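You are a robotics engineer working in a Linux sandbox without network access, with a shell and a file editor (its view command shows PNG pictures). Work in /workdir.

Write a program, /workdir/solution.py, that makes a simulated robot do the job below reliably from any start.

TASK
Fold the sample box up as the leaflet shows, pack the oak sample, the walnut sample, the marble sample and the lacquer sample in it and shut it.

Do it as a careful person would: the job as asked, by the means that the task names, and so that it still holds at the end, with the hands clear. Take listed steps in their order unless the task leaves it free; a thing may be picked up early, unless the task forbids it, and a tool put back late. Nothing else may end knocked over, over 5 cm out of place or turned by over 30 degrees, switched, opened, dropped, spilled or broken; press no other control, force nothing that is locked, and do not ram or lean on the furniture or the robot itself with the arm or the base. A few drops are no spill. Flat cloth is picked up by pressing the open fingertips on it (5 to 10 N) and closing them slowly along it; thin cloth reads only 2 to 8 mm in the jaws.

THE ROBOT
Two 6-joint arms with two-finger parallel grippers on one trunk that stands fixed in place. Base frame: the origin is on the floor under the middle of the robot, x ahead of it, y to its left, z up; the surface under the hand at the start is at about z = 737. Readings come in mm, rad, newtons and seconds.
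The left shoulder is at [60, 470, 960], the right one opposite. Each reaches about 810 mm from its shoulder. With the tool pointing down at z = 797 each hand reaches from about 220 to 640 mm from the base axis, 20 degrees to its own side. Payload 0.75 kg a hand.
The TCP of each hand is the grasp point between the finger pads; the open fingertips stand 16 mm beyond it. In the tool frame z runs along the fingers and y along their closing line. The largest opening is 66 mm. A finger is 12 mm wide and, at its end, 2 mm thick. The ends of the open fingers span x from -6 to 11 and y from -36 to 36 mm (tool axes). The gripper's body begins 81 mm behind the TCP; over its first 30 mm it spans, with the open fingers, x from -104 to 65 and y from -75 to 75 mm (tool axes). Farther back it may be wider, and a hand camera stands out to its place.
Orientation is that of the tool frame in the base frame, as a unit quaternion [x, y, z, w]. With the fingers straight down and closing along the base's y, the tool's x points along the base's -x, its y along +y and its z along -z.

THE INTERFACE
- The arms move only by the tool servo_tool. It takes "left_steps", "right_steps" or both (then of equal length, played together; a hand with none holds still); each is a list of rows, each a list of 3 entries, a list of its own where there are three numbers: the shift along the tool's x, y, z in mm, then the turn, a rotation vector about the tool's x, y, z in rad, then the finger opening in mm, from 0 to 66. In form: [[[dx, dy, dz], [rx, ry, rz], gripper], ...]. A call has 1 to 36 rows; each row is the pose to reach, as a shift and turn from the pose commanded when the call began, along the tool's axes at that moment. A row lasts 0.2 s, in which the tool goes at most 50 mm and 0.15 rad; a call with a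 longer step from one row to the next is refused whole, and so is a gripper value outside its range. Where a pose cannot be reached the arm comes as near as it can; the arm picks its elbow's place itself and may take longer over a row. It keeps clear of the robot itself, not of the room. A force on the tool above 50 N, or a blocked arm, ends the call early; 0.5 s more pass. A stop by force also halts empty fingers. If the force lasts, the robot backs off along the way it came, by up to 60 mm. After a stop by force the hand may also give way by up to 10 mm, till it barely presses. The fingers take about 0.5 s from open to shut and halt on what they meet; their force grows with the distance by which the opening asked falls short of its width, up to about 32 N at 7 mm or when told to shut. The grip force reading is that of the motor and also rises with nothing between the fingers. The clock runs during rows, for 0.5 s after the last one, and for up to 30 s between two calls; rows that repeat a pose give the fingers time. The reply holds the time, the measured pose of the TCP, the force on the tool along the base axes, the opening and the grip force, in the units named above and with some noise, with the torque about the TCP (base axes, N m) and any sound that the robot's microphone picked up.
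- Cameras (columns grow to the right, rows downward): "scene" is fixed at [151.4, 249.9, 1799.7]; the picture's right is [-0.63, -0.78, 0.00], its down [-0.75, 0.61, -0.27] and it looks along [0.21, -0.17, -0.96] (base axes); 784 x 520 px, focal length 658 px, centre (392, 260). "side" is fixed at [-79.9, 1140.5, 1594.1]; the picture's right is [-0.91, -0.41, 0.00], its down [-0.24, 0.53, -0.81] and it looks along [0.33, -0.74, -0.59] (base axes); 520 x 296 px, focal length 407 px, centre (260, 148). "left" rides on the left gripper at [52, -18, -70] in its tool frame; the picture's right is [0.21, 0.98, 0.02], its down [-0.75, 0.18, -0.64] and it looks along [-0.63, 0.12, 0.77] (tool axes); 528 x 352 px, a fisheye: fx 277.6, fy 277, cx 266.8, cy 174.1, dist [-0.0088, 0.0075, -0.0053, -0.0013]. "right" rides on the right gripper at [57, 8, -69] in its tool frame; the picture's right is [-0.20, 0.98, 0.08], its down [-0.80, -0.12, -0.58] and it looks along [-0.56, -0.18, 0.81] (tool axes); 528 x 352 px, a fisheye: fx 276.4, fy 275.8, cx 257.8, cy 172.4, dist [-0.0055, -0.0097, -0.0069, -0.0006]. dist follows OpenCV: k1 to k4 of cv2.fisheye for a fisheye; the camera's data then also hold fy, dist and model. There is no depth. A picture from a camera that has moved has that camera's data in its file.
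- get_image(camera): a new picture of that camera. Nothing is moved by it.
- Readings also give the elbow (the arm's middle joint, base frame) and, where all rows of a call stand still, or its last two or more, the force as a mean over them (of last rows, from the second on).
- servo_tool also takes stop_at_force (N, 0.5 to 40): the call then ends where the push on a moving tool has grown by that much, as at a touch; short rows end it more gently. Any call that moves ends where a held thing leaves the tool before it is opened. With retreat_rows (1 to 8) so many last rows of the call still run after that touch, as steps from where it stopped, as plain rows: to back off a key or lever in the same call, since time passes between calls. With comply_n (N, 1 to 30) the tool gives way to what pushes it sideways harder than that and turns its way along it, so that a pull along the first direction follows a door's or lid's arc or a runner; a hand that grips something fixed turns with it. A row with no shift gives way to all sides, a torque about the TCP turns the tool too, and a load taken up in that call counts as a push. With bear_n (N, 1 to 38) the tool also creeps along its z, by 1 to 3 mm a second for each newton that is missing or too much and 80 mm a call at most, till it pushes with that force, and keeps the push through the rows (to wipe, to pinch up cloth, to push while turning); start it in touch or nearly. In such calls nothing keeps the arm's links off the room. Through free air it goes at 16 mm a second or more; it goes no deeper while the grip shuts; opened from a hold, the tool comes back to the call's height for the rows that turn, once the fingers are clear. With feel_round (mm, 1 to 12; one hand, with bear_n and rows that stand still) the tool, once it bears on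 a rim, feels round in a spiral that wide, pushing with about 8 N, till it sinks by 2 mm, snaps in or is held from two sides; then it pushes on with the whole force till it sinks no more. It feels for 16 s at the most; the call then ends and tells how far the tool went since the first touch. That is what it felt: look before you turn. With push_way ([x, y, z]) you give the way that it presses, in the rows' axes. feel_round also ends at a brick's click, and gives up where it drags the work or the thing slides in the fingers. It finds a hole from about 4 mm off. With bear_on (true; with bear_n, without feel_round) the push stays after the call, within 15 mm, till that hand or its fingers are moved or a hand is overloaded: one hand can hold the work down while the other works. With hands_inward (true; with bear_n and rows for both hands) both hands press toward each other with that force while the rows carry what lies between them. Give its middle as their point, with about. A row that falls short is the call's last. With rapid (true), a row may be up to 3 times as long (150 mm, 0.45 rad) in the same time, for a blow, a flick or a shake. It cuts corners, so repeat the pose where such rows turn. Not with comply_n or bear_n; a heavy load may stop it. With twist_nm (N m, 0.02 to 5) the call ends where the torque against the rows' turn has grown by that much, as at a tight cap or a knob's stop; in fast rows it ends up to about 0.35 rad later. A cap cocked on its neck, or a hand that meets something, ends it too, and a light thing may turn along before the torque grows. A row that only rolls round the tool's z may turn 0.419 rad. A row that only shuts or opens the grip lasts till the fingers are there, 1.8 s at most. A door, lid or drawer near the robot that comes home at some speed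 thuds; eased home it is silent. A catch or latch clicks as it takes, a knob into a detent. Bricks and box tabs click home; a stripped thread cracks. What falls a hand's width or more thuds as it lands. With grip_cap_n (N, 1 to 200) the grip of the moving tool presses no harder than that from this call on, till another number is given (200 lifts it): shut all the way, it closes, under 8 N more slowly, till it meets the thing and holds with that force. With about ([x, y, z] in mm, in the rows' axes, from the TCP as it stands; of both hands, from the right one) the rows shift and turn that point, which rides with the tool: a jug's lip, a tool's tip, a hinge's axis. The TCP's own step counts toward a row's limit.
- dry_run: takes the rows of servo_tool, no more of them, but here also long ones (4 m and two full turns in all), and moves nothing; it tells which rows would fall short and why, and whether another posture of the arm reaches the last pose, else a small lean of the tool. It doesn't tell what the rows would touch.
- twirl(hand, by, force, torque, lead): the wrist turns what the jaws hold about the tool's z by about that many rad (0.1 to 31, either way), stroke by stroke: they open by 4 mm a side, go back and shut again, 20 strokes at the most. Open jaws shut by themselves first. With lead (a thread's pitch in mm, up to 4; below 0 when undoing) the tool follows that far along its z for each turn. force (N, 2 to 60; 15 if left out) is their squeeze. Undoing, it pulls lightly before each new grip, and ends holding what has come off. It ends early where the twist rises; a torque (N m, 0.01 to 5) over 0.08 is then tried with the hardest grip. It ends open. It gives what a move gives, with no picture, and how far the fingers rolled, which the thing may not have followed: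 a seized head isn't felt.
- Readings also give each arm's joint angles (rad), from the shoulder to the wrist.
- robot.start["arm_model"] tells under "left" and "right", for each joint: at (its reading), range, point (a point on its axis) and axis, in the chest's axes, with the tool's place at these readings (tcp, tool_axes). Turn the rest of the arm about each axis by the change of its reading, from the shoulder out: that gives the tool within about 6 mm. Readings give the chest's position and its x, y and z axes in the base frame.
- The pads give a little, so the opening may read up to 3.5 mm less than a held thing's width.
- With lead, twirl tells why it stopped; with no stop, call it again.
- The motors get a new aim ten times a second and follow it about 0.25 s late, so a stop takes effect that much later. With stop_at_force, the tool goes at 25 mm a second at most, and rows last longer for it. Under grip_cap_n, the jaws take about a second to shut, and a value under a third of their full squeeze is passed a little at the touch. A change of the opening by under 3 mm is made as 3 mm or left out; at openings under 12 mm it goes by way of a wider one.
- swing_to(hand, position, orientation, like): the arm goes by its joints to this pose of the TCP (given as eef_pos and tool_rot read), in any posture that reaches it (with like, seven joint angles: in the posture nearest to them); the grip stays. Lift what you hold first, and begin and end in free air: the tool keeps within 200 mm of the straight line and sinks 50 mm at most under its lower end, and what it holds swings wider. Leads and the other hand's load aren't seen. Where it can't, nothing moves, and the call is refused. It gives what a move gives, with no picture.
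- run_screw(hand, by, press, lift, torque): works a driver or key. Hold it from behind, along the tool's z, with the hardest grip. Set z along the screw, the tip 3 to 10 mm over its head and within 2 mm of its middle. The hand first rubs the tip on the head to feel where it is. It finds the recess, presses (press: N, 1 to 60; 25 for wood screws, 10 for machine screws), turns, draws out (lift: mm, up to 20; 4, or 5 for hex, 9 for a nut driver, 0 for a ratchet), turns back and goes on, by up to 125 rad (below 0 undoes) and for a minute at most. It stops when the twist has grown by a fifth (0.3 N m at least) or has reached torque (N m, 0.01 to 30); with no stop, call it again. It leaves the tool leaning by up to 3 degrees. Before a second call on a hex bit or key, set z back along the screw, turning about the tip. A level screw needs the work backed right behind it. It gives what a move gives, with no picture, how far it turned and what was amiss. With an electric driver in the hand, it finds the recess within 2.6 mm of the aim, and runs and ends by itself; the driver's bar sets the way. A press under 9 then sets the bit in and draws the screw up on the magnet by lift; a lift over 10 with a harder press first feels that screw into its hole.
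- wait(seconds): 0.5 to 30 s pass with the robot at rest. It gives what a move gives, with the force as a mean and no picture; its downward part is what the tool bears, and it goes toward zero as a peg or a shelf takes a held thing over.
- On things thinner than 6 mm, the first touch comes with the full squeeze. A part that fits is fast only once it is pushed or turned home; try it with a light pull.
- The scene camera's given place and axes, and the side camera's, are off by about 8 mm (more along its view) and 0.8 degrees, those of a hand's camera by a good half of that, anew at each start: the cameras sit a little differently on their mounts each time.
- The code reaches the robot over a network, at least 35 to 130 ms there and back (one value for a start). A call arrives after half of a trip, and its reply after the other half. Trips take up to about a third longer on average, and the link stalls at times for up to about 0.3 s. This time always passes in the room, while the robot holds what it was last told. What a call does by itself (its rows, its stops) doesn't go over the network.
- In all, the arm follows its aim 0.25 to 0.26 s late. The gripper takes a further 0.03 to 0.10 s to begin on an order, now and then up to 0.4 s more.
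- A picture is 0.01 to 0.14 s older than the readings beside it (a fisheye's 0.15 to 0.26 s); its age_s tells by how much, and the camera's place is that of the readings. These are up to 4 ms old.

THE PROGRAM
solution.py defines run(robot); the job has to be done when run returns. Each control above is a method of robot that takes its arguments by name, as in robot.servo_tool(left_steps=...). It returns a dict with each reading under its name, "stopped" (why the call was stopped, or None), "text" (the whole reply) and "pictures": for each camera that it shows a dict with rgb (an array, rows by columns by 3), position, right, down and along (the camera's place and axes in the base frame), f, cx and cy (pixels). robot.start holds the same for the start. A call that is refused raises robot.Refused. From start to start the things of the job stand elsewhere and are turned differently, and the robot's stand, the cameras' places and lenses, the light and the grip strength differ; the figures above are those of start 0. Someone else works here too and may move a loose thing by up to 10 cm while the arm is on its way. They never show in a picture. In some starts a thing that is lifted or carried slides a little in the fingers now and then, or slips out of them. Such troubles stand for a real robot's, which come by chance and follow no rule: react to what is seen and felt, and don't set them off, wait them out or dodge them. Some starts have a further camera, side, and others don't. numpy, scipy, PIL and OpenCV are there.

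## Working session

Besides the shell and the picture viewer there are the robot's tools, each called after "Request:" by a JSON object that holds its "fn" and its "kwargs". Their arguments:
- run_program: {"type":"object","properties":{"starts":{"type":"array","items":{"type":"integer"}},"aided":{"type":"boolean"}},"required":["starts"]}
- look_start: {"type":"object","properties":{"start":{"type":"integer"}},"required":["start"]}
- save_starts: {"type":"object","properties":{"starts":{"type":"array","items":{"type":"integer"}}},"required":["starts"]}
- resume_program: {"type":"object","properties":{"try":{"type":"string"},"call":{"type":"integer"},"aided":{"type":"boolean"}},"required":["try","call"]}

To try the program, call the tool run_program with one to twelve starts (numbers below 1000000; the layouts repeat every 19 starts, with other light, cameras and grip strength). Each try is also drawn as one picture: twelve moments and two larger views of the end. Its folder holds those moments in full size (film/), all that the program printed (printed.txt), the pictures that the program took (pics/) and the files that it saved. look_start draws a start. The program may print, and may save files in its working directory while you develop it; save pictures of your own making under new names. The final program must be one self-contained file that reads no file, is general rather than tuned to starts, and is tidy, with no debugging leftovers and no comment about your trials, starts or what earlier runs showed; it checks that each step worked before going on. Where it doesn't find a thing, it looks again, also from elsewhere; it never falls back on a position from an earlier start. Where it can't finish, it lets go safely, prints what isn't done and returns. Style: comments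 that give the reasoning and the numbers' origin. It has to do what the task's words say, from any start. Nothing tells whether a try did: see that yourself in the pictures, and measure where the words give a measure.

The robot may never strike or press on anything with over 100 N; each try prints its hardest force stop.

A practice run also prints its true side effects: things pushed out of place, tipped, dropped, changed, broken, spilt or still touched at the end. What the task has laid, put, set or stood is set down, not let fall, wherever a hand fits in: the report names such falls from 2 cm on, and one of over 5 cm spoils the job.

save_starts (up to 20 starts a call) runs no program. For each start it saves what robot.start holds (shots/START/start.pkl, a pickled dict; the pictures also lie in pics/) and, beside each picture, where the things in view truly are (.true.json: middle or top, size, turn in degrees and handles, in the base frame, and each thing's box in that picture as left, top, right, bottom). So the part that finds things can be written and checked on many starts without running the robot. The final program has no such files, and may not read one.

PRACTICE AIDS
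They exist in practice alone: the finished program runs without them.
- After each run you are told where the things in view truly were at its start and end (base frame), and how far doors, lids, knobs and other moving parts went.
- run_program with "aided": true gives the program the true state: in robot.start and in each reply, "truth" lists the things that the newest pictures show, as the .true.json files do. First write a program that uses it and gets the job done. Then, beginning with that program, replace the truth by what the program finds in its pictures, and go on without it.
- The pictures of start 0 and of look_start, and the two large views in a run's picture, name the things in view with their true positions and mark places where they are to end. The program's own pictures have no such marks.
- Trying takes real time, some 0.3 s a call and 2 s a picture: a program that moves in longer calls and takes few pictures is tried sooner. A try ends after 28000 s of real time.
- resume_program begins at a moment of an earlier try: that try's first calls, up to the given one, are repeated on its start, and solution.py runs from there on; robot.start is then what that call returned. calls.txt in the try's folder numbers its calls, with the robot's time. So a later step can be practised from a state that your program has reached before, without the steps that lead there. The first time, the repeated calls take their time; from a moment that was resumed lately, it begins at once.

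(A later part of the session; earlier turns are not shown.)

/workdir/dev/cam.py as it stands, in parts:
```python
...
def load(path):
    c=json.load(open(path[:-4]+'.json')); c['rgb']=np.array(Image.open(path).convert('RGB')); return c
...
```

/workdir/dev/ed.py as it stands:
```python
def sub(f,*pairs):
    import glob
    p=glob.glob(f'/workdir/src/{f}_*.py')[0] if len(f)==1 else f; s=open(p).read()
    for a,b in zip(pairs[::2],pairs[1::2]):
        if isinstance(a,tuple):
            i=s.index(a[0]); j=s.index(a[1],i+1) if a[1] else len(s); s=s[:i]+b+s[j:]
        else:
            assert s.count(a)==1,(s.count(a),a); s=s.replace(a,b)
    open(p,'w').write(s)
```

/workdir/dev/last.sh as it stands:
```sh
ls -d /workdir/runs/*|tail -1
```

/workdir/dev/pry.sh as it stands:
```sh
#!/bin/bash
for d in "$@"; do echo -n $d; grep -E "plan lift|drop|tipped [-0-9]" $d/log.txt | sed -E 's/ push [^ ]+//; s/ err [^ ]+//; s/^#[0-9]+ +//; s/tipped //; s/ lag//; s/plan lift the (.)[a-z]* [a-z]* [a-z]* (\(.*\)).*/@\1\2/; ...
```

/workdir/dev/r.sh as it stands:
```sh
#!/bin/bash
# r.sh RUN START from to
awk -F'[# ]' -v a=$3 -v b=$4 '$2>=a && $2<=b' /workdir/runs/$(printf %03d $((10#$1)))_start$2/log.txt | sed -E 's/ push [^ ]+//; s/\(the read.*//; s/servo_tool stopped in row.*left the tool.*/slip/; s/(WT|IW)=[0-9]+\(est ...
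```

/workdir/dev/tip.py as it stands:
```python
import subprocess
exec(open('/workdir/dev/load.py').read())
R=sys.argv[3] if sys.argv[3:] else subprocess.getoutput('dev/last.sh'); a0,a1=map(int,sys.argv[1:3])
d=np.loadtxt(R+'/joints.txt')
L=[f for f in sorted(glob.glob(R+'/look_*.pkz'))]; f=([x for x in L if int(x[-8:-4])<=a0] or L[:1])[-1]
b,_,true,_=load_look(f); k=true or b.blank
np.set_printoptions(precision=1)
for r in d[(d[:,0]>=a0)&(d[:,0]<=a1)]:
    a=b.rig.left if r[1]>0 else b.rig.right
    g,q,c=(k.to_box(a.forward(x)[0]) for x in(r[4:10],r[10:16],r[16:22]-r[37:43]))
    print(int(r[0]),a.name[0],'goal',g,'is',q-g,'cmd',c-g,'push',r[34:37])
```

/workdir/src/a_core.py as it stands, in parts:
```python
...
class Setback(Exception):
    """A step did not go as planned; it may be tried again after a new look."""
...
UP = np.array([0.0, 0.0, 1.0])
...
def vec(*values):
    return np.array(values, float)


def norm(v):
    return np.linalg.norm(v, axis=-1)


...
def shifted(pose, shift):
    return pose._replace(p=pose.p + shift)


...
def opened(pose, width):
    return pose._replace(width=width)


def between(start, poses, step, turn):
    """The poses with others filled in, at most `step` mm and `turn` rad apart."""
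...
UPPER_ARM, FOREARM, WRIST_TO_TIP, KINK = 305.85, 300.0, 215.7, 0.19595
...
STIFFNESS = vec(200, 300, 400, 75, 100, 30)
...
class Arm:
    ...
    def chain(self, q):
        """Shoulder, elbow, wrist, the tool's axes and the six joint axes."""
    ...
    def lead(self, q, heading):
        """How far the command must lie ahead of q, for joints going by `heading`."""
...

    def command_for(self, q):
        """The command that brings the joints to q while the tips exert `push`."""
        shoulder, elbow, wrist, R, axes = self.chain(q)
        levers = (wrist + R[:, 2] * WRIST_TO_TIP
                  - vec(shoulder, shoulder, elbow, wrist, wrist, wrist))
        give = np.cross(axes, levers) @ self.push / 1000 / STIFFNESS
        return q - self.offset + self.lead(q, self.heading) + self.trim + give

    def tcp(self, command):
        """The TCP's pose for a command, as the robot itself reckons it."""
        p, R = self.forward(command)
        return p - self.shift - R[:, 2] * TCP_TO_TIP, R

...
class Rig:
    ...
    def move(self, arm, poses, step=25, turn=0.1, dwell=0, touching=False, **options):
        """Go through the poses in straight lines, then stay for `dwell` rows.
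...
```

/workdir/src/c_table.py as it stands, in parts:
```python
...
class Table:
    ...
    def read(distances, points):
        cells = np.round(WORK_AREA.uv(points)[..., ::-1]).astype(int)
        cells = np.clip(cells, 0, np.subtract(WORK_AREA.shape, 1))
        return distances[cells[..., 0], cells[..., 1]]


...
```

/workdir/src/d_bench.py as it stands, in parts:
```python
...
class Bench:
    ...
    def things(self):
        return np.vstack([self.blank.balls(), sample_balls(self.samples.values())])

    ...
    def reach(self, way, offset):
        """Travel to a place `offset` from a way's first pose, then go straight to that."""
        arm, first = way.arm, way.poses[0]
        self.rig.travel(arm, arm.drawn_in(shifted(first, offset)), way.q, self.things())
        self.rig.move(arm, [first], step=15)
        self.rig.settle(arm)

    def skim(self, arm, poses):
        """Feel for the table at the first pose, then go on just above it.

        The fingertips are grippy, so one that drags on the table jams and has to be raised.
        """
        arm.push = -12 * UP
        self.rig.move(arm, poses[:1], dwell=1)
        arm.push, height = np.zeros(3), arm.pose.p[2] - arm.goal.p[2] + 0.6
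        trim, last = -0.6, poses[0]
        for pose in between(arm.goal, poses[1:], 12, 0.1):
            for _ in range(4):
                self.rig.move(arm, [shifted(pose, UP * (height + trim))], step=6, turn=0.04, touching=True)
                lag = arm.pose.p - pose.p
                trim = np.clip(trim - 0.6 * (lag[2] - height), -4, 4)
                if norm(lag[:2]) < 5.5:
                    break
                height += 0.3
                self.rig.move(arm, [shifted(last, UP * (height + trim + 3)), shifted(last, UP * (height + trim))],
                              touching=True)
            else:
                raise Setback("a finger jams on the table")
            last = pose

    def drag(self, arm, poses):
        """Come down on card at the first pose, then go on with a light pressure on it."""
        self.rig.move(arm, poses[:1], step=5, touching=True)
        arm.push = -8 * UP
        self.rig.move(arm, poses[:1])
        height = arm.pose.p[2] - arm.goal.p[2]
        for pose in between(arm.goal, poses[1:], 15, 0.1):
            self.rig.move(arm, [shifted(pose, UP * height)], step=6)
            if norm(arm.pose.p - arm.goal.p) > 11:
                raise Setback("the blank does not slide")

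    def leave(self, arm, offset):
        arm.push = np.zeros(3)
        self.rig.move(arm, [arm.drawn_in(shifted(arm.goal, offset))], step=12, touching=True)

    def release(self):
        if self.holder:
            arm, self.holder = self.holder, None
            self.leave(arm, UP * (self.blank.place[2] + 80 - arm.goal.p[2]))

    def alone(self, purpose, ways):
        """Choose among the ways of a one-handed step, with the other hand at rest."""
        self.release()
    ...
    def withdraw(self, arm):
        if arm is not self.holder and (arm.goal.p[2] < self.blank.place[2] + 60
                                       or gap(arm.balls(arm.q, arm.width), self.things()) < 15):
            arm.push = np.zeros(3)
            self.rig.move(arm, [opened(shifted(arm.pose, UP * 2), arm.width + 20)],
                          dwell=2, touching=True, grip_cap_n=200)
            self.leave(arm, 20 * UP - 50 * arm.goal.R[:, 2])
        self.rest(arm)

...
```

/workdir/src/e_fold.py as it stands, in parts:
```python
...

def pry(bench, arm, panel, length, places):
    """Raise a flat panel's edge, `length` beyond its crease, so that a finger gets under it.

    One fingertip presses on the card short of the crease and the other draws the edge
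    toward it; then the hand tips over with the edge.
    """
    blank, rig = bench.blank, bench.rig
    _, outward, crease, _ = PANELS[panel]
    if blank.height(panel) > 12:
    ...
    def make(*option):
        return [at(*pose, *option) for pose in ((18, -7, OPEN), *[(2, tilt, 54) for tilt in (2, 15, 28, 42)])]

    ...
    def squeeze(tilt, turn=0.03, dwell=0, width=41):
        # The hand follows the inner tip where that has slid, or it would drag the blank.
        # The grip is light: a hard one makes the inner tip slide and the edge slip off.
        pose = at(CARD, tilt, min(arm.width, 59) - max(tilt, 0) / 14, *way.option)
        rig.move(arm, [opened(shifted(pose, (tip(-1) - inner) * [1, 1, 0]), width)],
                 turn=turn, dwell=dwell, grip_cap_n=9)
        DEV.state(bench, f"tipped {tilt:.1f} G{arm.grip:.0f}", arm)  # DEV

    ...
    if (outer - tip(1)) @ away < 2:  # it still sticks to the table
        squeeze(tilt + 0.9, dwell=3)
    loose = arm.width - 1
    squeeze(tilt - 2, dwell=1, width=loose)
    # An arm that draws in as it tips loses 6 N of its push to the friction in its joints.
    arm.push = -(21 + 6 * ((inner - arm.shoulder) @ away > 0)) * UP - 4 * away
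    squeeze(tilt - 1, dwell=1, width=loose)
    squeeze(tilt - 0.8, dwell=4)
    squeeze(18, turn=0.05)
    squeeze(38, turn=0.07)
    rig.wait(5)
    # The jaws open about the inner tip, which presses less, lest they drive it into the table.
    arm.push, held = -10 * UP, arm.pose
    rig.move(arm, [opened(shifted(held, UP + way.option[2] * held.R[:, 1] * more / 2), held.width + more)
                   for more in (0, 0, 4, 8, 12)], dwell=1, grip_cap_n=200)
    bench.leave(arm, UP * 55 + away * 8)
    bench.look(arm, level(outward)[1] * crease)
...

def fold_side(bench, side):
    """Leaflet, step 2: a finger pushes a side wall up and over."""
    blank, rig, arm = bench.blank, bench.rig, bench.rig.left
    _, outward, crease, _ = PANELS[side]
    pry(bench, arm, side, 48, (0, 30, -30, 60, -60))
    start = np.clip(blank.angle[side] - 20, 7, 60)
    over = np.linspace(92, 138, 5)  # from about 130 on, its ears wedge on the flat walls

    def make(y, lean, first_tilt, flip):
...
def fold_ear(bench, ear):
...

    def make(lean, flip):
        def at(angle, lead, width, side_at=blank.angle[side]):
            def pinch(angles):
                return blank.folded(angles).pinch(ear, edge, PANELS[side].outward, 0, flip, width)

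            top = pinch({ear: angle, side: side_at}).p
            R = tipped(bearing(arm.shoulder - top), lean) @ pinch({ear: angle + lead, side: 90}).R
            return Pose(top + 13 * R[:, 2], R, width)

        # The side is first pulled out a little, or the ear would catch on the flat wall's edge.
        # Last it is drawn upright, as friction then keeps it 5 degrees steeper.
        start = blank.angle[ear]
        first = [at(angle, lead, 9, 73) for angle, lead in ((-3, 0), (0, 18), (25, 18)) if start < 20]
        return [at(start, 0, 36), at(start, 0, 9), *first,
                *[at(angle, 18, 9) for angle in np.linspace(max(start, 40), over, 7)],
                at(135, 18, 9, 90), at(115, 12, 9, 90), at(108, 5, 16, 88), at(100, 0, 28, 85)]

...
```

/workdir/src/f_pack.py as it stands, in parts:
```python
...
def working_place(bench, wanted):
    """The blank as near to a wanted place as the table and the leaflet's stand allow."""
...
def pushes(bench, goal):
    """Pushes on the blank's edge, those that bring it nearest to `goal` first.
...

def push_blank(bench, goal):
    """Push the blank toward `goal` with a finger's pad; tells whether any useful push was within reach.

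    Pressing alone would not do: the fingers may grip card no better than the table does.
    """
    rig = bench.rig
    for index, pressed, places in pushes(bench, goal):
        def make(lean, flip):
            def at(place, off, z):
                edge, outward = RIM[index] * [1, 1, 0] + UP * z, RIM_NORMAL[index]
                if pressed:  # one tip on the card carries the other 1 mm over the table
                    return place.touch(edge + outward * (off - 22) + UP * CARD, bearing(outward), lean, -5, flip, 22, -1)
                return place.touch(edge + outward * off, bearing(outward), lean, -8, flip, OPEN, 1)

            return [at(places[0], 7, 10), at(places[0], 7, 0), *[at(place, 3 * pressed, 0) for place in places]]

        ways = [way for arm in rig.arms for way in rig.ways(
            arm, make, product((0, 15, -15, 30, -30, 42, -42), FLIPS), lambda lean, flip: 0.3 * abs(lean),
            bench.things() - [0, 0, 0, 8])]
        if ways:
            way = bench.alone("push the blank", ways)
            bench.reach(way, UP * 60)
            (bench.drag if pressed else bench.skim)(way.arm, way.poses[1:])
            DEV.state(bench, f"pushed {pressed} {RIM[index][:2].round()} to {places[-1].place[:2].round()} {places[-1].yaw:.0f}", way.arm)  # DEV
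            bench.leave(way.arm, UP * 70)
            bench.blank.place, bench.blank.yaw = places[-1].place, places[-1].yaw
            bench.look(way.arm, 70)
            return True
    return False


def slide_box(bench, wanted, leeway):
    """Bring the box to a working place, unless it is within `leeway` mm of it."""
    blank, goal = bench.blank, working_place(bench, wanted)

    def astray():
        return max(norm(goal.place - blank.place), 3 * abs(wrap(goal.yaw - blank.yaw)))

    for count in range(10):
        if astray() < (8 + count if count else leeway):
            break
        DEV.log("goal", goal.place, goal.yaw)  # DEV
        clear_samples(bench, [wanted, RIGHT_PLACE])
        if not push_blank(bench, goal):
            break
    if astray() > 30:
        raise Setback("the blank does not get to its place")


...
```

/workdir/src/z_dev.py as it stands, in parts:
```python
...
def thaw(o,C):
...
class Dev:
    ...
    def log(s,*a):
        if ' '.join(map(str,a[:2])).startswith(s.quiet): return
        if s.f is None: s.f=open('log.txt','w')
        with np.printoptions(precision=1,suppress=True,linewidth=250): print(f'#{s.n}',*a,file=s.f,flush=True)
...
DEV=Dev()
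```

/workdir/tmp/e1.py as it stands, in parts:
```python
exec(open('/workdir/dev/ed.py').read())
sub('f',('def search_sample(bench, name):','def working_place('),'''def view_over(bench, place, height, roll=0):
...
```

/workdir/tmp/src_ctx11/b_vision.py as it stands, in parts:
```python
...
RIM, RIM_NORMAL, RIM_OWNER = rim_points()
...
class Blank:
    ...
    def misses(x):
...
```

```bash
cd /workdir && dev/r.sh 108 18 135 200; python3 dev/tip.py 139 145 runs/108_start18;  python3 dev/tip.py 154 159 runs/108_start18
```

```text
#144 SETBACK the blank does not slide
#151 look 0.99 [335. 53.] -7 err -1,2,-2,0 
#151 goal [404. 76. 731.4] 0
#151 plan blank left (42, -1) 3 3
#151 tight travel left [-2, -3, -4, -3, -5]
#158 SETBACK the blank does not slide
#165 look 1.00 [335. 54.] -7 err -1,2,-2,0 
#165 goal [404. 76. 731.4] 0
#165 plan blank left (42, -1) 2 2
#165 tight travel left [-3, -4, -5, -4, -6]
#174 SETBACK the blank does not slide

139 l goal [-120.1  178.6   16. ] is [-1.6  1.1 -0.7] cmd [-5.7  5.7 -5.3] push [0. 0. 0.]
140 l goal [-120.1  178.6    6. ] is [-0.6 -0.7 -0.9] cmd [-1.  -0.4 -5.5] push [0. 0. 0.]
141 l goal [-120.1  178.6    6. ] is [-0.3 -0.9 -2.3] cmd [-1.5 -0.5 -9.4] push [-0. -0. -8.]
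142 l goal [-116.7  180.6    3.7] is [-3.1 -2.6 -0.2] cmd [ 0.1  1.  -9.4] push [-0. -0. -8.]
143 l goal [-110.3  184.5    3.7] is [-7.7 -5.7 -0.3] cmd [ 0.1  1.1 -9.4] push [-0. -0. -8.]
144 l goal [-103.8  188.3    3.7] is [-9.4 -7.3  0.1] cmd [ 0.   1.1 -9.5] push [-0. -0. -8.]
145 l goal [-113.2  181.1    5.9] is [ 0.3 -0.8 -0.5] cmd [ 0.2 -1.7  6. ] push [0. 0. 0.]
154 l goal [-119.9  178.2    6. ] is [ 0.5  0.6 -0.9] cmd [-0.6  1.  -6.5] push [0. 0. 0.]
155 l goal [-119.9  178.2    6. ] is [ 0.4  0.  -2.6] cmd [ -1.2   0.9 -10.4] push [-0. -0. -8.]
156 l goal [-116.5  180.2    3.5] is [-2.7 -1.8 -0.2] cmd [ -1.3   0.9 -10.5] push [-0. -0. -8.]
157 l goal [-110.1  184.1    3.5] is [-8.5 -5.2 -0.4] cmd [ -1.3   0.9 -10.5] push [-0. -0. -8.]
158 l goal [-103.6  187.9    3.5] is [-10.5  -7.7   0.1] cmd [-2.   1.7 -9.6] push [-0. -0. -8.]
159 l goal [-114.2  180.2    5.6] is [-0.1 -1.3 -0.8] cmd [ 2.4 -6.3  5.5] push [0. 0. 0.]
```

```bash
cd /workdir && python3 - <<'E'
exec(open('/workdir/dev/ed.py').read())
sub('a',
('''    def command_for(self, q):''','''    def tcp(self'''),
'''    def jacobian(self, q):
        """How the fingertips move with each joint, in m/rad."""
        shoulder, elbow, wrist, R, axes = self.chain(q)
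        return np.cross(axes, wrist + R[:, 2] * WRIST_TO_TIP
                        - vec(shoulder, shoulder, elbow, wrist, wrist, wrist)) / 1000

    def command_for(self, q):
        """The command that brings the joints to q while the tips exert `push`."""
        give = self.jacobian(q) @ self.push / STIFFNESS
        return q - self.offset + self.lead(q, self.heading) + self.trim + give

    def digs_in(self, q, motion):
        """Whether tips that are held back from a level motion press down about as hard as they push."""
        J = self.jacobian(q)
        force = np.linalg.solve(J.T / STIFFNESS @ J, motion)
        return -force[2] > 0.95 * force @ motion / norm(motion)

''')
sub('d',
'''            else:
                raise Setback("a finger jams on the table")
''','''            else:
                return
''',
('''    def drag(self''','''    def leave(self'''),
'''    def drag(self, arm, poses):
        """Come down on card at the first pose, then go on with a light pressure on it.

        An arm that lags also presses harder, so the lag is turned into a push ahead.
        """
        self.rig.move(arm, poses[:1], step=5, touching=True)
        arm.push = -8 * UP
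        self.rig.move(arm, poses[:1])
        height = arm.pose.p[2] - arm.goal.p[2]
        for pose in between(arm.goal, poses[1:], 15, 0.1):
            lag = np.inf
            while lag > 9:
                self.rig.move(arm, [shifted(pose, UP * height)], step=6)
                short = (pose.p - arm.pose.p) * [1, 1, 0]
                lag = norm(short)
                arm.push = arm.push + 0.25 * short * (lag > 4.5)
                if norm(arm.push[:2]) > 14:
                    arm.push = np.zeros(3)
                    self.rig.move(arm, [shifted(arm.goal, -short)], touching=True)
                    return

''',
'''            self.rig.move(arm, [opened(shifted(arm.pose, UP * 2), arm.width + 20)],
                          dwell=2, touching=True, grip_cap_n=200)
''','''            self.rig.move(arm, [opened(shifted(arm.pose, UP * 4), arm.goal.width)], touching=True)
            self.rig.move(arm, [opened(arm.goal, arm.width + 20)], dwell=2, touching=True, grip_cap_n=200)
''')
sub('f',
('''def push_blank(bench, goal):''','''        def make(lean, flip):'''),
'''def push_blank(bench, goal, jammed):
    """Push the blank toward `goal` with a finger's pad; tells whether any useful push was within reach.

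    Pressing alone would not do: the fingers may grip card no better than the table does.
    `jammed` collects the points of the rim where a push got stuck.
    """
    rig = bench.rig
    for index, pressed, places in pushes(bench, goal):
        if any(norm(RIM[index] - point) < 40 for point in jammed):
            continue

''',
'''            bench.things() - [0, 0, 0, 8])]
''','''            bench.things() - [0, 0, 0, 8]) if not arm.digs_in(way.q, way.poses[3].p - way.poses[2].p)]
''',
'''            bench.leave(way.arm, UP * 70)
            bench.blank.place, bench.blank.yaw = places[-1].place, places[-1].yaw
''','''            misses = [norm(pose.p - way.arm.pose.p) for pose in way.poses[2:]]
            reached = places[np.argmin(misses)]
            if misses[-1] > 10:
                jammed.append(RIM[index])
                DEV.log("JAMMED", misses[-1])  # DEV
            bench.blank.place, bench.blank.yaw = reached.place, reached.yaw
            bench.leave(way.arm, UP * 70)
''',
'''    blank, goal = bench.blank, working_place(bench, wanted)
''','''    blank, goal, jammed = bench.blank, working_place(bench, wanted), []
''',
'push_blank(bench, goal):\n            break','push_blank(bench, goal, jammed):\n            break')
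E
cat dev/slide.py; sed -n 1,40p dev/kin.py
```

```text
"""offline slide simulation: slide.py layouts"""
exec(open('/workdir/dev/kin.py').read().split('for a in sys.argv[1:]')[0])
TT=pickle.load(open('/workdir/tmp/tables.pkl','rb'))
rng=np.random.default_rng(0)
def clear_samples(*a): pass
PB=push_blank; LL=[]
def st(s,b,tag,a):
    if tag.startswith('pushed'): LL.append(a.name[0].upper()+tag[7]+tag[tag.index('['):tag.index(']')+1].replace('.','').replace('  ',' '))
Dev.state=st
def push_blank(b,goal,*a):
    k=b.blank; old=k.folded({}); r=PB(b,goal,*a)
    if r:
        p=vec(*map(float,LL[-1][3:-1].split()),0); d=old.to_box(k.to_base(p))-p
        if LL[-1][1]=='T':
            m=np.cross(p-DRAG_MIDDLE,d/norm(d))[2]; turn=np.degrees(m/(160**2+m*m)*norm(d))*rng.uniform(.1,.7)
        else: turn=wrap(k.yaw-old.yaw)*rng.uniform(.8,1.1)
        n=old.slid(rot_z(-turn/2)@d*rng.uniform(.85,1),turn,p); k.place,k.yaw=n.place,n.yaw
        LL[-1]+=f'>{k.place[0]:.0f},{k.place[1]:.0f},{k.yaw:.0f}'
    return r
for a in sys.argv[1:]:
    if a[0]=='-': continue
    b=Bench(Fake(int(a))); b.table,k0,F=TT[int(a)]; b.rig.obstacles=b.table.obstacles; b.rig.table_z=b.table.z; DEV.f=io.StringIO()
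    out=[]
    for rep in range(3 if a in('5','10','12') else 1):
        b.blank=k0.slid(rng.normal(0,8,3)*[1,1,0]*(rep>0),rng.normal(0,3)*(rep>0),UP); t0=time.time()
        for arm in b.rig.arms: b.rest(arm)
        for P in LEFT_PLACE,RIGHT_PLACE:
            LL.clear()
            try: slide_box(b,P,25); r=''
            except Setback as e: r='FAIL '+str(e)
            g=working_place(b,P); out.append(f'{len(LL)}({sum(l[1]=="F" for l in LL)}s e{norm(g.place-b.blank.place):.0f},{wrap(g.yaw-b.blank.yaw):.0f}){r}')
            if '-v' in sys.argv: print('   ',' '.join(LL))
    print(a,*out,f'cpu {time.time()-t0:.0f}')
"""kinematic dry run: kin.py [-v] state files or layouts"""
exec(open('/workdir/dev/load.py').read())
import io
def send(s,arm,rows,longest,options):
    arm.command=rows[-1][0]; arm.reading=arm.goal_q-arm.offset; arm.width=rows[-1][1] or 50; DEV.t+=.2*len(rows)+.7; DEV.n+=1; s.clicks=2
Rig.call=lambda s,c,**k:dict(text=""); Arm.grip=Arm.force=0; Rig.send=send; Rig.pin_command=lambda s,a:None; Rig.wait=lambda s,t:setattr(DEV,'t',DEV.t+t)
Bench.picture=lambda s,a=None:None; Dev.state0=Dev.state; Bench.measure=lambda s,v:None; Bench.survey=lambda s,x:None; Dev.state=Dev.sample=Dev.save=lambda *a:None
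Dev.state=lambda s,b,tag,a: s.log(tag) if tag.startswith("pushed") else None
def respot(*a): return 0
def track(*a): return 1
Dev.before=Dev.after=Dev.moved=lambda *a:None
def check_packed(*a): pass
def go(b,tag):
    DEV.f=io.StringIO(); DEV.n=DEV.t=0; t0=time.time(); res='ok'
    for i,(what,place,step,*args) in list(enumerate(STEPS))[1:]:
        DEV.step(b,i,what)
        try: place and slide_box(b,place,25); step(b,*args)
        except (Setback,GiveUp) as e: res=f'FAIL {i} {what}: {e}'; open(f'/workdir/tmp/fail_{tag[-2:]}.pkz','wb').write(zlib.compress(pickle.dumps([freeze(b)]))); break
        if what=='fold the flap': b.blank.angle['back wall']=38
    L=DEV.f.getvalue().splitlines(); print('##',tag,res,f't={DEV.t:.0f} n={DEV.n} cpu={time.time()-t0:.0f}')
    for l in L:
        if '-v' in sys.argv or re.search(PAT,l): print('  ',l)
PAT=([a[2:] for a in sys.argv if a[:2]=='-g']+['goal|tight|draw'])[0]
for a in sys.argv[1:]:
    if a[0]=='-': continue
    if a.isdigit():
        b=Bench(Fake(int(a))); b.table,b.blank,F=pickle.load(open('/workdir/tmp/tables.pkl','rb'))[int(a)]; b.samples=name_samples(F,list(SAMPLE_COLOURS)); b.rig.obstacles=b.table.obstacles; b.rig.table_z=b.table.z
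        for arm in b.rig.arms: b.rest(arm)
    else: b=thaw(pickle.loads(zlib.decompress(open(a,'rb').read()))[0],{})
    go(b,a)
```

```bash
cd /workdir && (python3 dev/slide.py 0 1 2 3 4 5 6 7 8 > tmp/s1.txt 2>&1 & python3 dev/slide.py 9 10 11 12 13 14 15 16 17 18 > tmp/s2.txt 2>&1; wait); cat tmp/s1.txt tmp/s2.txt
```

```text
0 2(1s e6,-0) 5(1s e9,4) cpu 3
1 2(2s e4,1) 4(3s e5,3) cpu 3
2 2(2s e5,-0) 3(1s e1,3) cpu 2
3 3(2s e10,-3) 2(2s e2,-0) cpu 3
4 1(1s e6,-1) 3(2s e2,-1) cpu 2
5 5(3s e3,0) 1(1s e1,-1) 4(3s e3,-1) 1(1s e3,-1) 5(3s e5,-4) 1(0s e6,-1) cpu 2
6 2(2s e6,-1) 2(1s e8,3) cpu 2
7 2(2s e5,1) 3(2s e6,2) cpu 2
8 2(2s e1,-0) 3(3s e4,2) cpu 2
9 2(2s e3,1) 4(2s e10,4) cpu 3
10 3(2s e5,-4) 1(1s e8,1) 3(2s e6,-3) 2(2s e3,-0) 3(2s e0,-1) 2(2s e4,-0) cpu 2
Traceback (most recent call last):
  File "/workdir/dev/slide.py", line 22, in <module>
    b=Bench(Fake(int(a))); b.table,k0,F=TT[int(a)]; b.rig.obstacles=b.table.obstacles; b.rig.table_z=b.table.z; DEV.f=io.StringIO()
                                        ~~^^^^^^^^
KeyError: 11
```

```bash
cd /workdir && dev/r.sh 108 13 196 335 | sed -E 's/ err [^ ]+//'; cat dev/pry.sh
```

```text
#197 touch lag 0,3,2 w0.0 F21 
#199 survey [np.float64(-0.5), np.float64(-0.1), np.float64(0.1), np.float64(-0.3)]
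#199 ===== 2 fold the left side t=364
#199 plan lift the left side left (0, 0, -1) 22 22
#206 drop 8.0 lag -1,2,-1 w65.5 F24 
#208 tipped -1.7 G9 lag 0,1,0 w51.8 F22 
#209 tipped -3.7 G0 lag -2,1,0 w49.0 F12 
#210 tipped -2.7 G0 lag 1,1,-1 w51.5 F22 
#211 tipped -2.5 G7 lag 1,1,-1 w50.8 F23 
#212 tipped 18.0 G0 lag 5,0,-1 w40.5 F20 
#213 tipped 38.0 G0 lag 3,-1,1 w38.9 F26 
#220 look 1.00 [420. 67.] 3 
#220 SETBACK the left side did not come up
#225 look 1.00 [419. 67.] 3 
#225 plan lift the left side left (-30, 0, -1) 30 30
#229 drop 7.7 lag 0,3,0 w65.3 F26 
#231 tipped -1.7 G9 lag -1,2,-1 w55.2 F22 
#232 tipped -3.7 G0 lag 0,2,0 w54.7 F14 
#233 tipped -2.7 G0 lag 4,4,2 w55.2 F11 
#234 tipped -2.5 G0 lag 3,6,0 w40.2 F8 
#235 tipped 18.0 G0 lag 1,0,0 w39.1 F23 
#236 tipped 38.0 G0 lag 3,0,1 w38.0 F27 
#243 look 1.00 [438. 63.] 4 
#243 SETBACK the left side did not come up
#248 look 0.99 [438. 63.] 4 
#248 goal [404. 76. 733.7] 0
#248 plan blank left (0, 1) 40 40
#258 pushed True [122. 174.] to [408. 78.] 4 lag 1,-2,0 w22.1 F15 
#263 look 0.99 [412. 76.] 6 
#263 goal [404. 76. 733.7] 0
#264 plan blank right (0, -1) 32 32
#272 pushed False [-117. -144.] to [407. 82.] 3 lag 1,-1,0 w66.0 F11 
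#277 look 1.00 [408. 83.] 3 
#277 goal [404. 76. 733.7] 0
#278 plan blank left (0, 1) 48 48
#287 pushed False [114. 280.] to [405. 73.] 1 lag 1,-1,0 w65.8 F8 
#292 look 1.00 [404. 71.] 2 
#292 plan lift the left side left (0, 0, -1) 18 18
#296 drop 8.2 lag 1,2,0 w65.3 F26 
#298 tipped -1.7 G5 lag 0,2,0 w55.7 F27 
#299 tipped -3.7 G5 lag 1,1,0 w55.4 F14 
#300 tipped -2.7 G4 lag 2,1,-1 w55.4 F24 
#301 tipped -2.5 G9 lag 2,1,-1 w55.2 F25 
#302 tipped 18.0 G6 lag 4,0,0 w54.3 F27 LS=24
#303 tipped 38.0 G0 lag 6,0,-3 w39.8 F22 LS=10
#310 look 0.99 [414. 65.] 2 LS=10(est 15)
#310 held fold the left side (25, -10, -8, -1) 22 ((np.float64(14.0), -40, 2), 0, 40, 1, 66.0) 35 22 False
#318 look 0.98 [414. 65.] 2 LS=10(est 15)
#325 over lag 0,1,-4 w60.0 F6 
#332 look 0.99 [423. 65.] 0 
#332 SETBACK the left side stands at 13 degrees

#!/bin/bash
for d in "$@"; do echo -n $d; grep -E "plan lift|drop|tipped [-0-9]" $d/log.txt | sed -E 's/ push [^ ]+//; s/ err [^ ]+//; s/^#[0-9]+ +//; s/tipped //; s/ lag//; s/plan lift the (.)[a-z]* [a-z]* [a-z]* (\(.*\)).*/@\1\2/; s/\.0 / /' | tr '\n' '|' | sed -E 's/@/\n/g; s/ +/ /g'; echo; done
```

```bash
cd /workdir && cat > dev/pry3.py <<'E'
"""pry3.py first_run: per pry drop, widths, result"""
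import sys,glob,re
for d in sorted(glob.glob('/workdir/runs/*')):
    if int(d.split('/')[-1][:3])<int(sys.argv[1]): continue
    try: L=open(d+'/log.txt').read().splitlines()
    except OSError: continue
    out=[]; cur=None
    for l in L:
        m=re.search(r'plan lift the (.)\w+ \w+ \w+ \((-?\d+), (-?\d+)',l)
        if m: cur=[m[1].upper()+(f'/{m[3]}' if m[3]!='0' else '')]; out.append(cur)
        elif cur is not None:
            if ' drop ' in l: cur.append('d'+l.split()[2])
            elif ' tipped ' in l: cur.append(str(round(float(re.search(r' w([\d.]+)',l)[1]))))
            elif ' look ' in l or 'SETBACK' in l:
                m=re.search(r'\b(LS|RS|IW)=(\d+)',l); cur.append('>'+(m[2] if m else '?')); cur=None
    print(d.split('/')[-1],' | '.join(' '.join(c) for c in out))
E
python3 dev/pry3.py 102; python3 - <<'E'
exec(open('/workdir/dev/load.py').read())
TT=pickle.load(open('/workdir/tmp/tables.pkl','rb'))
for a in (11,13,18):
    b=thaw(pickle.loads(zlib.decompress(open(f'/workdir/runs/108_start{a}/state_1.pkz','rb').read()))[0],{}); TT[a]=(b.table,b.blank,list(b.samples.values()))
pickle.dump(TT,open('/workdir/tmp/tables.pkl','wb'))
for a in sorted(TT):
    t=TT[a][0]; xs=np.arange(150,500,2.); r=[]
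    for y in (76,-200):
        ins=t.read(t.inside,np.c_[xs,xs*0+y,xs*0]); r.append(xs[np.argmax(ins>0)])
    print(a,r,end='; ')
E
```

```text
102_start10 L d2.5 57 55 55 52 50 49 >22 | R/10 >? | R/10 d3.2 60 58 58 54 53 49 >20 | I d7.2 52 52 52 52 51 50 >18
102_start12 
102_start4 L d3.2 54 52 52 52 50 49 >22 | R/10 d2.6 61 60 61 59 57 54 >25 | I d3.0 55 54 52 48 47 46 >16
102_start5 
102_start7 L d2.8 54 54 53 53 52 42 >? | L d2.6 55 53 53 53 52 49 >25 | R/10 d3.1 61 58 59 55 54 51 >23 | I d2.5 55 55 55 55 54 52 >15
102_start8 L d2.7 57 54 54 54 52 51 >23 | R/10 d-5.2 >? | R/10 d-3.5 d-7.7 d-9.0 42 42 41 41 40 39 >? | R d3.1 61 59 59 57 55 52 >24 | I d2.5 56 55 55 55 54 52 >17
103_start5 
107_start7 
108_start11 L d2.7 56 54 54 53 52 50 >22 | R/5 d3.3 61 58 60 56 54 52 >24 | I d2.7 55 55 54 54 53 52 >15
108_start12 L d3.0 55 52 52 40 38 38 >? | L d2.8 57 55 55 54 53 51 >22 | R/5 d2.7 62 59 61 60 58 54 >26 | I/-20 d7.4 54 54 54 54 53 51 >10
108_start13 L d8.0 52 49 52 51 40 39 >? | L d7.7 55 55 55 40 39 38 >? | L d8.2 56 55 55 55 54 40 >10 | L d7.8 55 54 54 54 52 45 >24 | R/10 d2.3 56 54 55 54 43 38 >? | R/10 d2.7 61 59 60 56 43 39 >? | R/5 d2.7 61 60 61 59 42 41 >?
108_start18 
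108_start5 L d2.8 55 53 53 53 52 40 >? | R/10 d3.1 60 58 59 55 54 51 >23 | I/-10 d7.3 54 53 52 43 42 42 >18
108_start8 L d2.9 58 58 58 49 48 47 >20 | R >? | R d-10.5 >? | R d2.8 63 60 60 57 56 52 >19 | I d2.6 55 55 54 54 53 51 >17
0 [np.float64(278.0), np.float64(278.0)]; 1 [np.float64(208.0), np.float64(194.0)]; 2 [np.float64(254.0), np.float64(234.0)]; 3 [np.float64(204.0), np.float64(208.0)]; 4 [np.float64(238.0), np.float64(234.0)]; 5 [np.float64(214.0), np.float64(434.0)]; 6 [np.float64(174.0), np.float64(194.0)]; 7 [np.float64(208.0), np.float64(234.0)]; 8 [np.float64(168.0), np.float64(174.0)]; 9 [np.float64(238.0), np.float64(224.0)]; 10 [np.float64(164.0), np.float64(394.0)]; 11 [np.float64(188.0), np.float64(204.0)]; 12 [np.float64(234.0), np.float64(150.0)]; 13 [np.float64(268.0), np.float64(238.0)]; 14 [np.float64(194.0), np.float64(224.0)]; 16 [np.float64(188.0), np.float64(178.0)]; 18 [np.float64(178.0), np.float64(174.0)]; 
```

```bash
cd /workdir && dev/pry.sh runs/108_start13 runs/108_start11 runs/108_start12 | cut -c1-330; grep "=====" runs/108_start13/log.txt
```

```text
runs/108_start13
l(0, 0, -1)|drop 8 -1,2,-1 w65.5 F24 |-1.7 G9 0,1,0 w51.8 F22 |-3.7 G0 -2,1,0 w49 F12 |-2.7 G0 1,1,-1 w51.5 F22 |-2.5 G7 1,1,-1 w50.8 F23 |18 G0 5,0,-1 w40.5 F20 |38 G0 3,-1,1 w38.9 F26 |
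l(-30, 0, -1)|drop 7.7 0,3,0 w65.3 F26 |-1.7 G9 -1,2,-1 w55.2 F22 |-3.7 G0 0,2,0 w54.7 F14 |-2.7 G0 4,4,2 w55.2 F11 |-2.5 G0 3,6,0 w40.2 F8 |18 G0 1,0,0 w39.1 F23 |38 G0 3,0,1 w38.0 F27 |
l(0, 0, -1)|drop 8.2 1,2,0 w65.3 F26 |-1.7 G5 0,2,0 w55.7 F27 |-3.7 G5 1,1,0 w55.4 F14 |-2.7 G4 2,1,-1 w55.4 F24 |-2.5 G9 2,1,-1 w55.2 F25 |18 G6 4,0,0 w54.3 F27 LS=24|38 G0 6,0,-3 w39.8 F22 LS=10|
l(0, 0, -1)|drop 7.8 1,4,0 w65.8 F25 |-1.7 G9 1,3,0 w55.2 F25 |-3.7 G6 1,2,0 w54.1 F14 |-2.7 G5 2,2,-1 w54.1 F25 |-2.5 G9 2,2,-1 w53.6 F25 |18 G8 4,1,0 w52.2 F23 LS=33|38 G6 4,0,0 w44.6 F28 LS=47|
r(60, 10, 1)|drop 2.3 -1,3,0 w66 F18 |-1.1 G10 1,2,0 w56.1 F20 |-3.1 G0 0,3,1 w54.3 F33 |-2.1 G0 -2,3,0 w55.2 F21 |-1.9 G6 -1,2,0 w54.1 F23 |18 G0 -6,2,-1 w43.0 F19 |38 G0 0,2,0 w38.4 F16 |
r(60, 10, 1)|drop 2.7 -1,2,0 w65.5 F19 |-1.5 G9 1,2,0 w61 F20 |-3.5 G0 0,3,1 w59.1 F33 |-2.5 G0 -2,2,1 w60.3 F19 |-2.3 G9 -1,3,0 w56.4 F23 |18 G0 -7,2,-2 w42.8 F16 |38 G0 0,2,1 w38.9 F16 |
r(60, 5, 1)|drop 2.7 -2,4,-1 w66 F17 |-1.5 G9 1,3,0 w61.2 F19 |-3.5 G0 0,4,1 w60 F28 |-2.5 G0 -2,4,0 w61 F21 |-2.3 G7 -2,4,0 w58.7 F22 |18 G0 -8,4,-3 w41.6 F18 |38 G0 0,3,1 w40.9 F14 |
runs/108_start11
l(0, 0, -1)|drop 2.7 -1,4,0 w65.4 F27 |-1.5 G5 0,3,-1 w55.6 F28 |-3.5 G0 -2,3,0 w53.9 F13 |-2.5 G0 0,4,-1 w53.7 F32 |-2.3 G8 0,3,-1 w53.4 F31 |18 G10 0,2,0 w52.2 F32 LS=23|38 G7 0,2,1 w50.4 F36 LS=45|
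r(60, 5, 1)|drop 3.3 -3,3,-1 w66 F18 |-2 G8 -1,3,-1 w60.9 F18 |-4 G0 0,3,0 w57.8 F33 |-3 G0 -4,3,0 w60.0 F18 |-2.8 G8 0,3,-1 w55.5 F23 |18 G8 -3,4,-1 w54.1 F20 RS=23|38 G8 -2,3,0 w51.8 F18 RS=47|
i(0, 0, -1)|drop 2.7 -4,-2,0 w65 F29 |-1.5 G8 -4,-1,-1 w55.4 F29 |-3.5 G5 -4,-3,-1 w54.8 F14 |-2.5 G4 -4,-2,-1 w54.4 F32 |-2.3 G8 -4,-2,-1 w54.3 F33 |18 G6 -4,-2,-1 w53.4 F34 WT=12 IW=12|38 G8 -3,-1,0 w51.6 F38 WT=16 IW=31|
runs/108_start12
l(0, 0, -1)|drop 3 0,1,0 w65.6 F24 |-1.7 G9 1,2,0 w54.8 F23 |-3.7 G0 -3,2,0 w52.4 F12 |-2.7 G0 5,4,1 w52.1 F6 |-2.5 G0 6,3,3 w40.2 F11 |18 G0 0,0,0 w38.3 F27 |38 G0 3,-1,1 w37.5 F32 |
l(0, 0, -1)|drop 2.8 0,3,0 w65.3 F28 |-1.5 G10 -1,3,-1 w57.2 F25 |-3.5 G1 -2,3,0 w54.8 F13 |-2.5 G0 0,3,-1 w54.8 F27 |-2.3 G9 1,2,0 w54.3 F27 |18 G9 3,0,0 w52.9 F27 LS=24|38 G6 3,0,1 w50.8 F32 LS=45|
r(60, 5, 1)|drop 2.7 -3,1,-1 w65.9 F16 |-1.5 G8 -1,1,0 w61.6 F19 |-3.5 G0 1,1,0 w58.9 F26 |-2.5 G0 -4,1,0 w61 F18 |-2.3 G6 -1,1,0 w59.9 F20 |18 G9 -5,2,0 w58.3 F19 RS=25|38 G8 -3,2,1 w54.5 F14 RS=50|
i(0, -20, -1)|drop 7.4 -3,-2,-1 w65.3 F28 |-1.7 G8 -2,-1,-1 w54.3 F22 |-3.7 G7 -2,-2,-1 w54 F13 tilt2 |-2.7 G7 -1,-1,-1 w53.7 F29 |-2.5 G7 -1,-1,-1 w53.7 F28 |18 G8 0,0,0 w52.9 F27 WT=12 IW=12|38 G8 2,1,0 w51.3 F28 WT=20 IW=25 LFE=112|
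#0 ===== 0 find the blank and the samples t=0
#48 ===== 1 calibrate the hands t=99
#199 ===== 2 fold the left side t=364
#400 ===== 3 fold the right side t=796
```

```bash
cd /workdir && cat dev/mk.py; cat > tmp/x1.py <<'E'
DEV.patience=2; DEV.last=3; DEV.tips=True
import inspect
_src=SRC_PRY.replace("squeeze(18, turn=0.05)","[squeeze(t, turn=0.05) for t in (0,2,4,6,8,10,12,15,18)]")
exec(_src)
E
cat > dev/mkx.sh <<'E'
#!/bin/bash
# mkx.sh state file.py : like mk.py, with SRC_PRY available
python3 - "$2" <<'P'
import sys
s=open('/workdir/src/e_fold.py').read(); s=s[s.index('def pry('):s.index('def fold_side')]
open('/workdir/tmp/xx.py','w').write('SRC_PRY='+repr(s)+'\n'+open(sys.argv[1]).read())
P
python3 /workdir/dev/mk.py $1 /workdir/tmp/xx.py
E
chmod +x dev/mkx.sh; dev/mkx.sh runs/108_start13/state_3.pkz tmp/x1.py
```

```text
"""mk.py [final] [extra.py|code|state_N.pkz] : build solution.py from src/*.py"""
import sys,glob,re,base64,pickle,zlib
final='final' in sys.argv
src=''.join(open(f).read() for f in sorted(glob.glob('/workdir/src/[a-y]_*.py')))
if final: src=''.join(l for l in src.splitlines(True) if not l.rstrip().endswith('# DEV'))
else:
    src+=open('/workdir/src/z_dev.py').read()
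    for a in sys.argv[1:]:
        if a.endswith('.pkz'): d=open(a,'rb').read(); src+=f'\nDEV.STATE={base64.b64encode(d)!r}\n'; print('resume at call',pickle.loads(zlib.decompress(d))[2])
        else: src+='\n'+(open(a).read() if a.endswith('.py') else a)+'\n'
open('/workdir/solution.py','w').write(src); compile(src,'solution.py','exec'); print(len(src.splitlines()),'lines')
resume at call 400
2582 lines
```

Request:
{"fn": "resume_program", "kwargs": {"try": "108_start13", "call": 400, "aided": true}}

```text
start 13: the program ran to its end; ended at 921 s after 62 calls; force stops 0; side effects: none; picture: runs/109_start13/film.png
truly, at the start (base frame, mm): sample box middle [481.0, 33.0, 735.0], turned 7.0 degrees; oak sample middle [460.0, -227.0, 742.0], turned -83.0 degrees; sample box inside top [480.0, 34.0, 736.0], turned 7.0 degrees; walnut sample middle [374.0, -199.0, 742.0], turned 96.0 degrees; marble sample middle [605.0, -163.0, 742.0], turned -25.0 degrees; lacquer sample middle [304.0, -123.0, 742.0], turned -31.0 degrees; sample box inner wall middle [500.0, -131.0, 735.0], turned to 0.0 degrees (shut 90.0, open 0.0); sample box left side middle [366.0, 19.0, 735.0], turned to -0.0 degrees (shut 90.0, open 0.0); sample box left back ear middle [353.0, 128.0, 735.0], turned to 0.0 degrees (shut 90.0, open 0.0); sample box wall top middle [497.0, -105.0, 735.0], turned to 0.0 degrees (shut 90.0, open 0.0); sample box left front ear middle [379.0, -93.0, 735.0], turned to -0.0 degrees (shut 90.0, open 0.0); sample box front wall middle [494.0, -77.0, 735.0], turned to 0.0 degrees (shut 90.0, open 0.0); sample box back wall middle [467.0, 143.0, 735.0], turned to -0.0 degrees (shut 90.0, open 0.0); sample box left lid wing middle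 [350.0, 238.0, 735.0], turned to 0.0 degrees (shut 90.0, open 0.0); sample box right front ear middle [609.0, -65.0, 735.0], turned to 0.0 degrees (shut 90.0, open 0.0); sample box lid middle [455.0, 247.0, 735.0], turned to 0.0 degrees (shut 90.0, open 0.0)
truly, at the end (base frame, mm): sample box middle [388.0, 64.0, 735.0], turned 3.0 degrees; oak sample middle [509.0, -273.0, 742.0], turned -65.0 degrees; sample box inside top [387.0, 66.0, 736.0], turned 3.0 degrees; walnut sample middle [287.0, -293.0, 742.0], turned 128.0 degrees; marble sample middle [589.0, -320.0, 742.0], turned -74.0 degrees; lacquer sample middle [476.0, -354.0, 742.0], turned -73.0 degrees; sample box lid flap middle [373.0, 381.0, 735.0], turned to 0.0 degrees (shut 90.0, open 0.0); sample box left lid wing middle [272.0, 278.0, 735.0], turned to 0.0 degrees (shut 90.0, open 0.0); sample box lid middle [377.0, 280.0, 735.0], turned to -0.0 degrees (shut 90.0, open 0.0); sample box left back ear middle [286.0, 170.0, 758.0], turned to -1.0 degrees (shut 90.0, open 0.0); sample box right lid wing middle [483.0, 288.0, 735.0], turned to 0.0 degrees (shut 90.0, open 0.0); sample box back wall middle [382.0, 175.0, 735.0], turned to 0.0 degrees (shut 90.0, open 0.0); sample box right back ear middle [498.0, 180.0, 735.0], turned to 0.1 degrees (shut 90.0, open 0.0); sample box left side middle [292.0, 60.0, 758.0], turned to 79.7 degrees (shut 90.0, open 0.0); sample box inner wall middle [395.0, -101.0, 735.0], turned to 0.0 degrees (shut 90.0, open 0.0); sample box left front ear middle [297.0, -53.0, 758.0], turned to -1.0 degrees (shut 90.0, open 0.0)
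truly, parts that move: sample box inner wall turns from 90 (shut) to 0 (open) degrees: 0 at the start, 0 to 0 on the way, 0 at the end; sample box left side turns from 90 (shut) to 0 (open) degrees: -0 at the start, -0 to 134.7 on the way, 79.7 at the end; sample box left back ear turns from 90 (shut) to 0 (open) degrees: 0 at the start, -1 to 0.1 on the way, -1 at the end; sample box wall top turns from 90 (shut) to 0 (open) degrees: 0 at the start, 0 to 0.1 on the way, 0.1 at the end; sample box left front ear turns from 90 (shut) to 0 (open) degrees: -0 at the start, -1 to 0.2 on the way, -1 at the end; sample box front wall turns from 90 (shut) to 0 (open) degrees: 0 at the start, 0 to 0.1 on the way, 0 at the end; sample box back wall turns from 90 (shut) to 0 (open) degrees: -0 at the start, -0 to 0.1 on the way, 0 at the end; sample box left lid wing turns from 90 (shut) to 0 (open) degrees: 0 at the start, 0 to 0 on the way, 0 at the end
Could not fold the right side: the right side did not come up.
```

```bash
cd /workdir && dev/r.sh 109 13 400 470 | sed -E 's/tipped //; s/ lag//'
```

```text
#400 ===== 3 fold the right side t=0
#402 plan lift the right side left (60, 10, 1) 6 6
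#407 drop 2.8 -3,1,0 w66.0 F19 err 4,5,1,0 LS=80 [143.8 55.5 5. ] [77.8 55.3 4.7]
#409 -1.5 G5 -1,2,1 w55.2 F10 err 5,5,1,-1 [136.8 55.9 3.1] [81.6 55.8 4.7]
#410 -3.5 G0 -1,1,1 w52.4 F32 err 6,5,1,0 [136.5 55.7 1.6] [84.2 55.9 5. ]
#411 -2.5 G0 -3,1,0 w53.1 F22 err 6,5,1,0 [136.3 55.9 1.8] [83.2 56. 4.5]
#412 -2.3 G9 -3,1,0 w49.9 F22 err 7,4,1,0 [134.6 55.9 1.9] [84.7 56.1 4.4]
#413 0.0 G9 -3,1,0 w49.9 F22 err 7,4,1,0 RS=2 [134.5 56.1 3.9] [84.6 56.2 4.4]
#414 2.0 G9 -3,1,0 w49.9 F21 err 8,4,1,-1 RS=4 [133.8 56.5 5.4] [83.9 56.4 4.4]
#415 4.0 G8 -4,2,0 w49.7 F21 err 9,5,1,-1 RS=7 [132.2 56.8 7.3] [82.6 56.6 4.4]
#416 6.0 G8 -3,1,0 w49.7 F22 err 10,5,1,-1 RS=8 [130.8 57. 8.9] [81.3 56.7 4.6]
#417 8.0 G8 -4,2,0 w49.7 F21 err 12,4,1,-1 [128.6 57.7 10.5] [79.3 57.2 4.6]
#418 10.0 G8 -4,2,0 w49.5 F21 err 14,4,1,-1 RS=12 [126.4 57.7 12.3] [77.5 57.4 4.7]
#419 12.0 G0 -5,1,0 w42.6 F19 err 14,4,1,-1 RS=0 [119.4 57.6 12.6] [77.5 57.4 4.6]
#420 15.0 G0 -3,1,0 w42.3 F20 err 16,4,1,-1 [116.8 57.8 14.8] [75.8 57.7 4.6]
#421 18.0 G0 -4,2,0 w42.1 F19 err 17,4,1,-1 [113.8 58.5 17. ] [73.6 58.1 4.6]
#422 38.0 G0 -1,0,2 w42.1 F15 err 17,5,1,-1 [106.8 57.6 30.8] [73.6 57.3 4.8]
#429 look 1.00 [408. 64.] 2 err 2,2,1,0 
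#429 SETBACK the right side did not come up
#434 look 1.00 [408. 65.] 2 err 2,3,1,0 
#434 plan lift the right side left (60, 5, 1) 12 12
#439 drop 2.9 -1,1,0 w65.5 F18 err 2,3,1,0 [144.8 55.4 4.6] [79.3 54.9 3.8]
#441 -1.7 G8 1,1,0 w61.0 F21 err 1,3,1,0 [141.3 55.2 2.2] [80.3 54.9 3.9]
#442 -3.7 G0 -1,2,1 w59.3 F29 err 3,3,1,0 [140.2 55.7 0.9] [81. 55.6 4.9]
#443 -2.7 G0 -2,1,0 w60.5 F21 err 3,3,1,0 [140.1 55.7 1. ] [79.7 55.6 4.3]
#444 -2.5 G9 -1,2,0 w56.4 F13 err 4,3,1,0 [137.7 56.3 1.1] [81.4 56.1 3.8]
#445 0.0 G9 -3,1,0 w56.4 F21 err 6,3,1,0 RS=2 [136.6 56.7 2.9] [80.2 56.5 3.7]
#446 2.0 G9 -3,1,0 w56.1 F22 err 7,2,1,0 RS=4 [134.6 57. 4.7] [78.5 56.8 3.7]
#447 4.0 G9 -2,1,0 w56.1 F21 err 9,2,1,0 RS=7 [133.2 57.2 6.8] [77.2 57. 3.9]
#448 6.0 G8 -3,2,0 w55.9 F21 err 11,1,1,0 RS=9 [130.7 57.9 8.7] [75. 57.6 3.7]
#449 8.0 G8 -3,1,0 w55.9 F21 err 13,1,1,0 RS=11 [128. 58.1 10.6] [72.5 57.8 3.9]
#450 10.0 G0 -7,1,-1 w43.0 F13 err 13,1,1,0 RS=0 [115. 58.3 10.6] [72.5 58.1 4. ]
#451 12.0 G0 -4,1,0 w40.0 F19 err 15,0,1,0 [110.4 58.5 11.6] [71.2 58.3 3.9]
#452 15.0 G0 -3,1,0 w39.8 F20 err 16,0,1,-1 [108. 58.9 13.7] [69.4 58.6 4. ]
#453 18.0 G0 -3,1,0 w39.8 F21 err 19,0,1,-1 [105. 59.3 15.8] [67. 59. 4.]
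#454 38.0 G0 0,2,2 w39.1 F17 err 19,0,1,-1 [97.7 59.9 28.5] [66.8 59.5 4.5]
#461 look 1.00 [390. 67.] 3 err 2,2,1,0 
#461 SETBACK the right side did not come up
```

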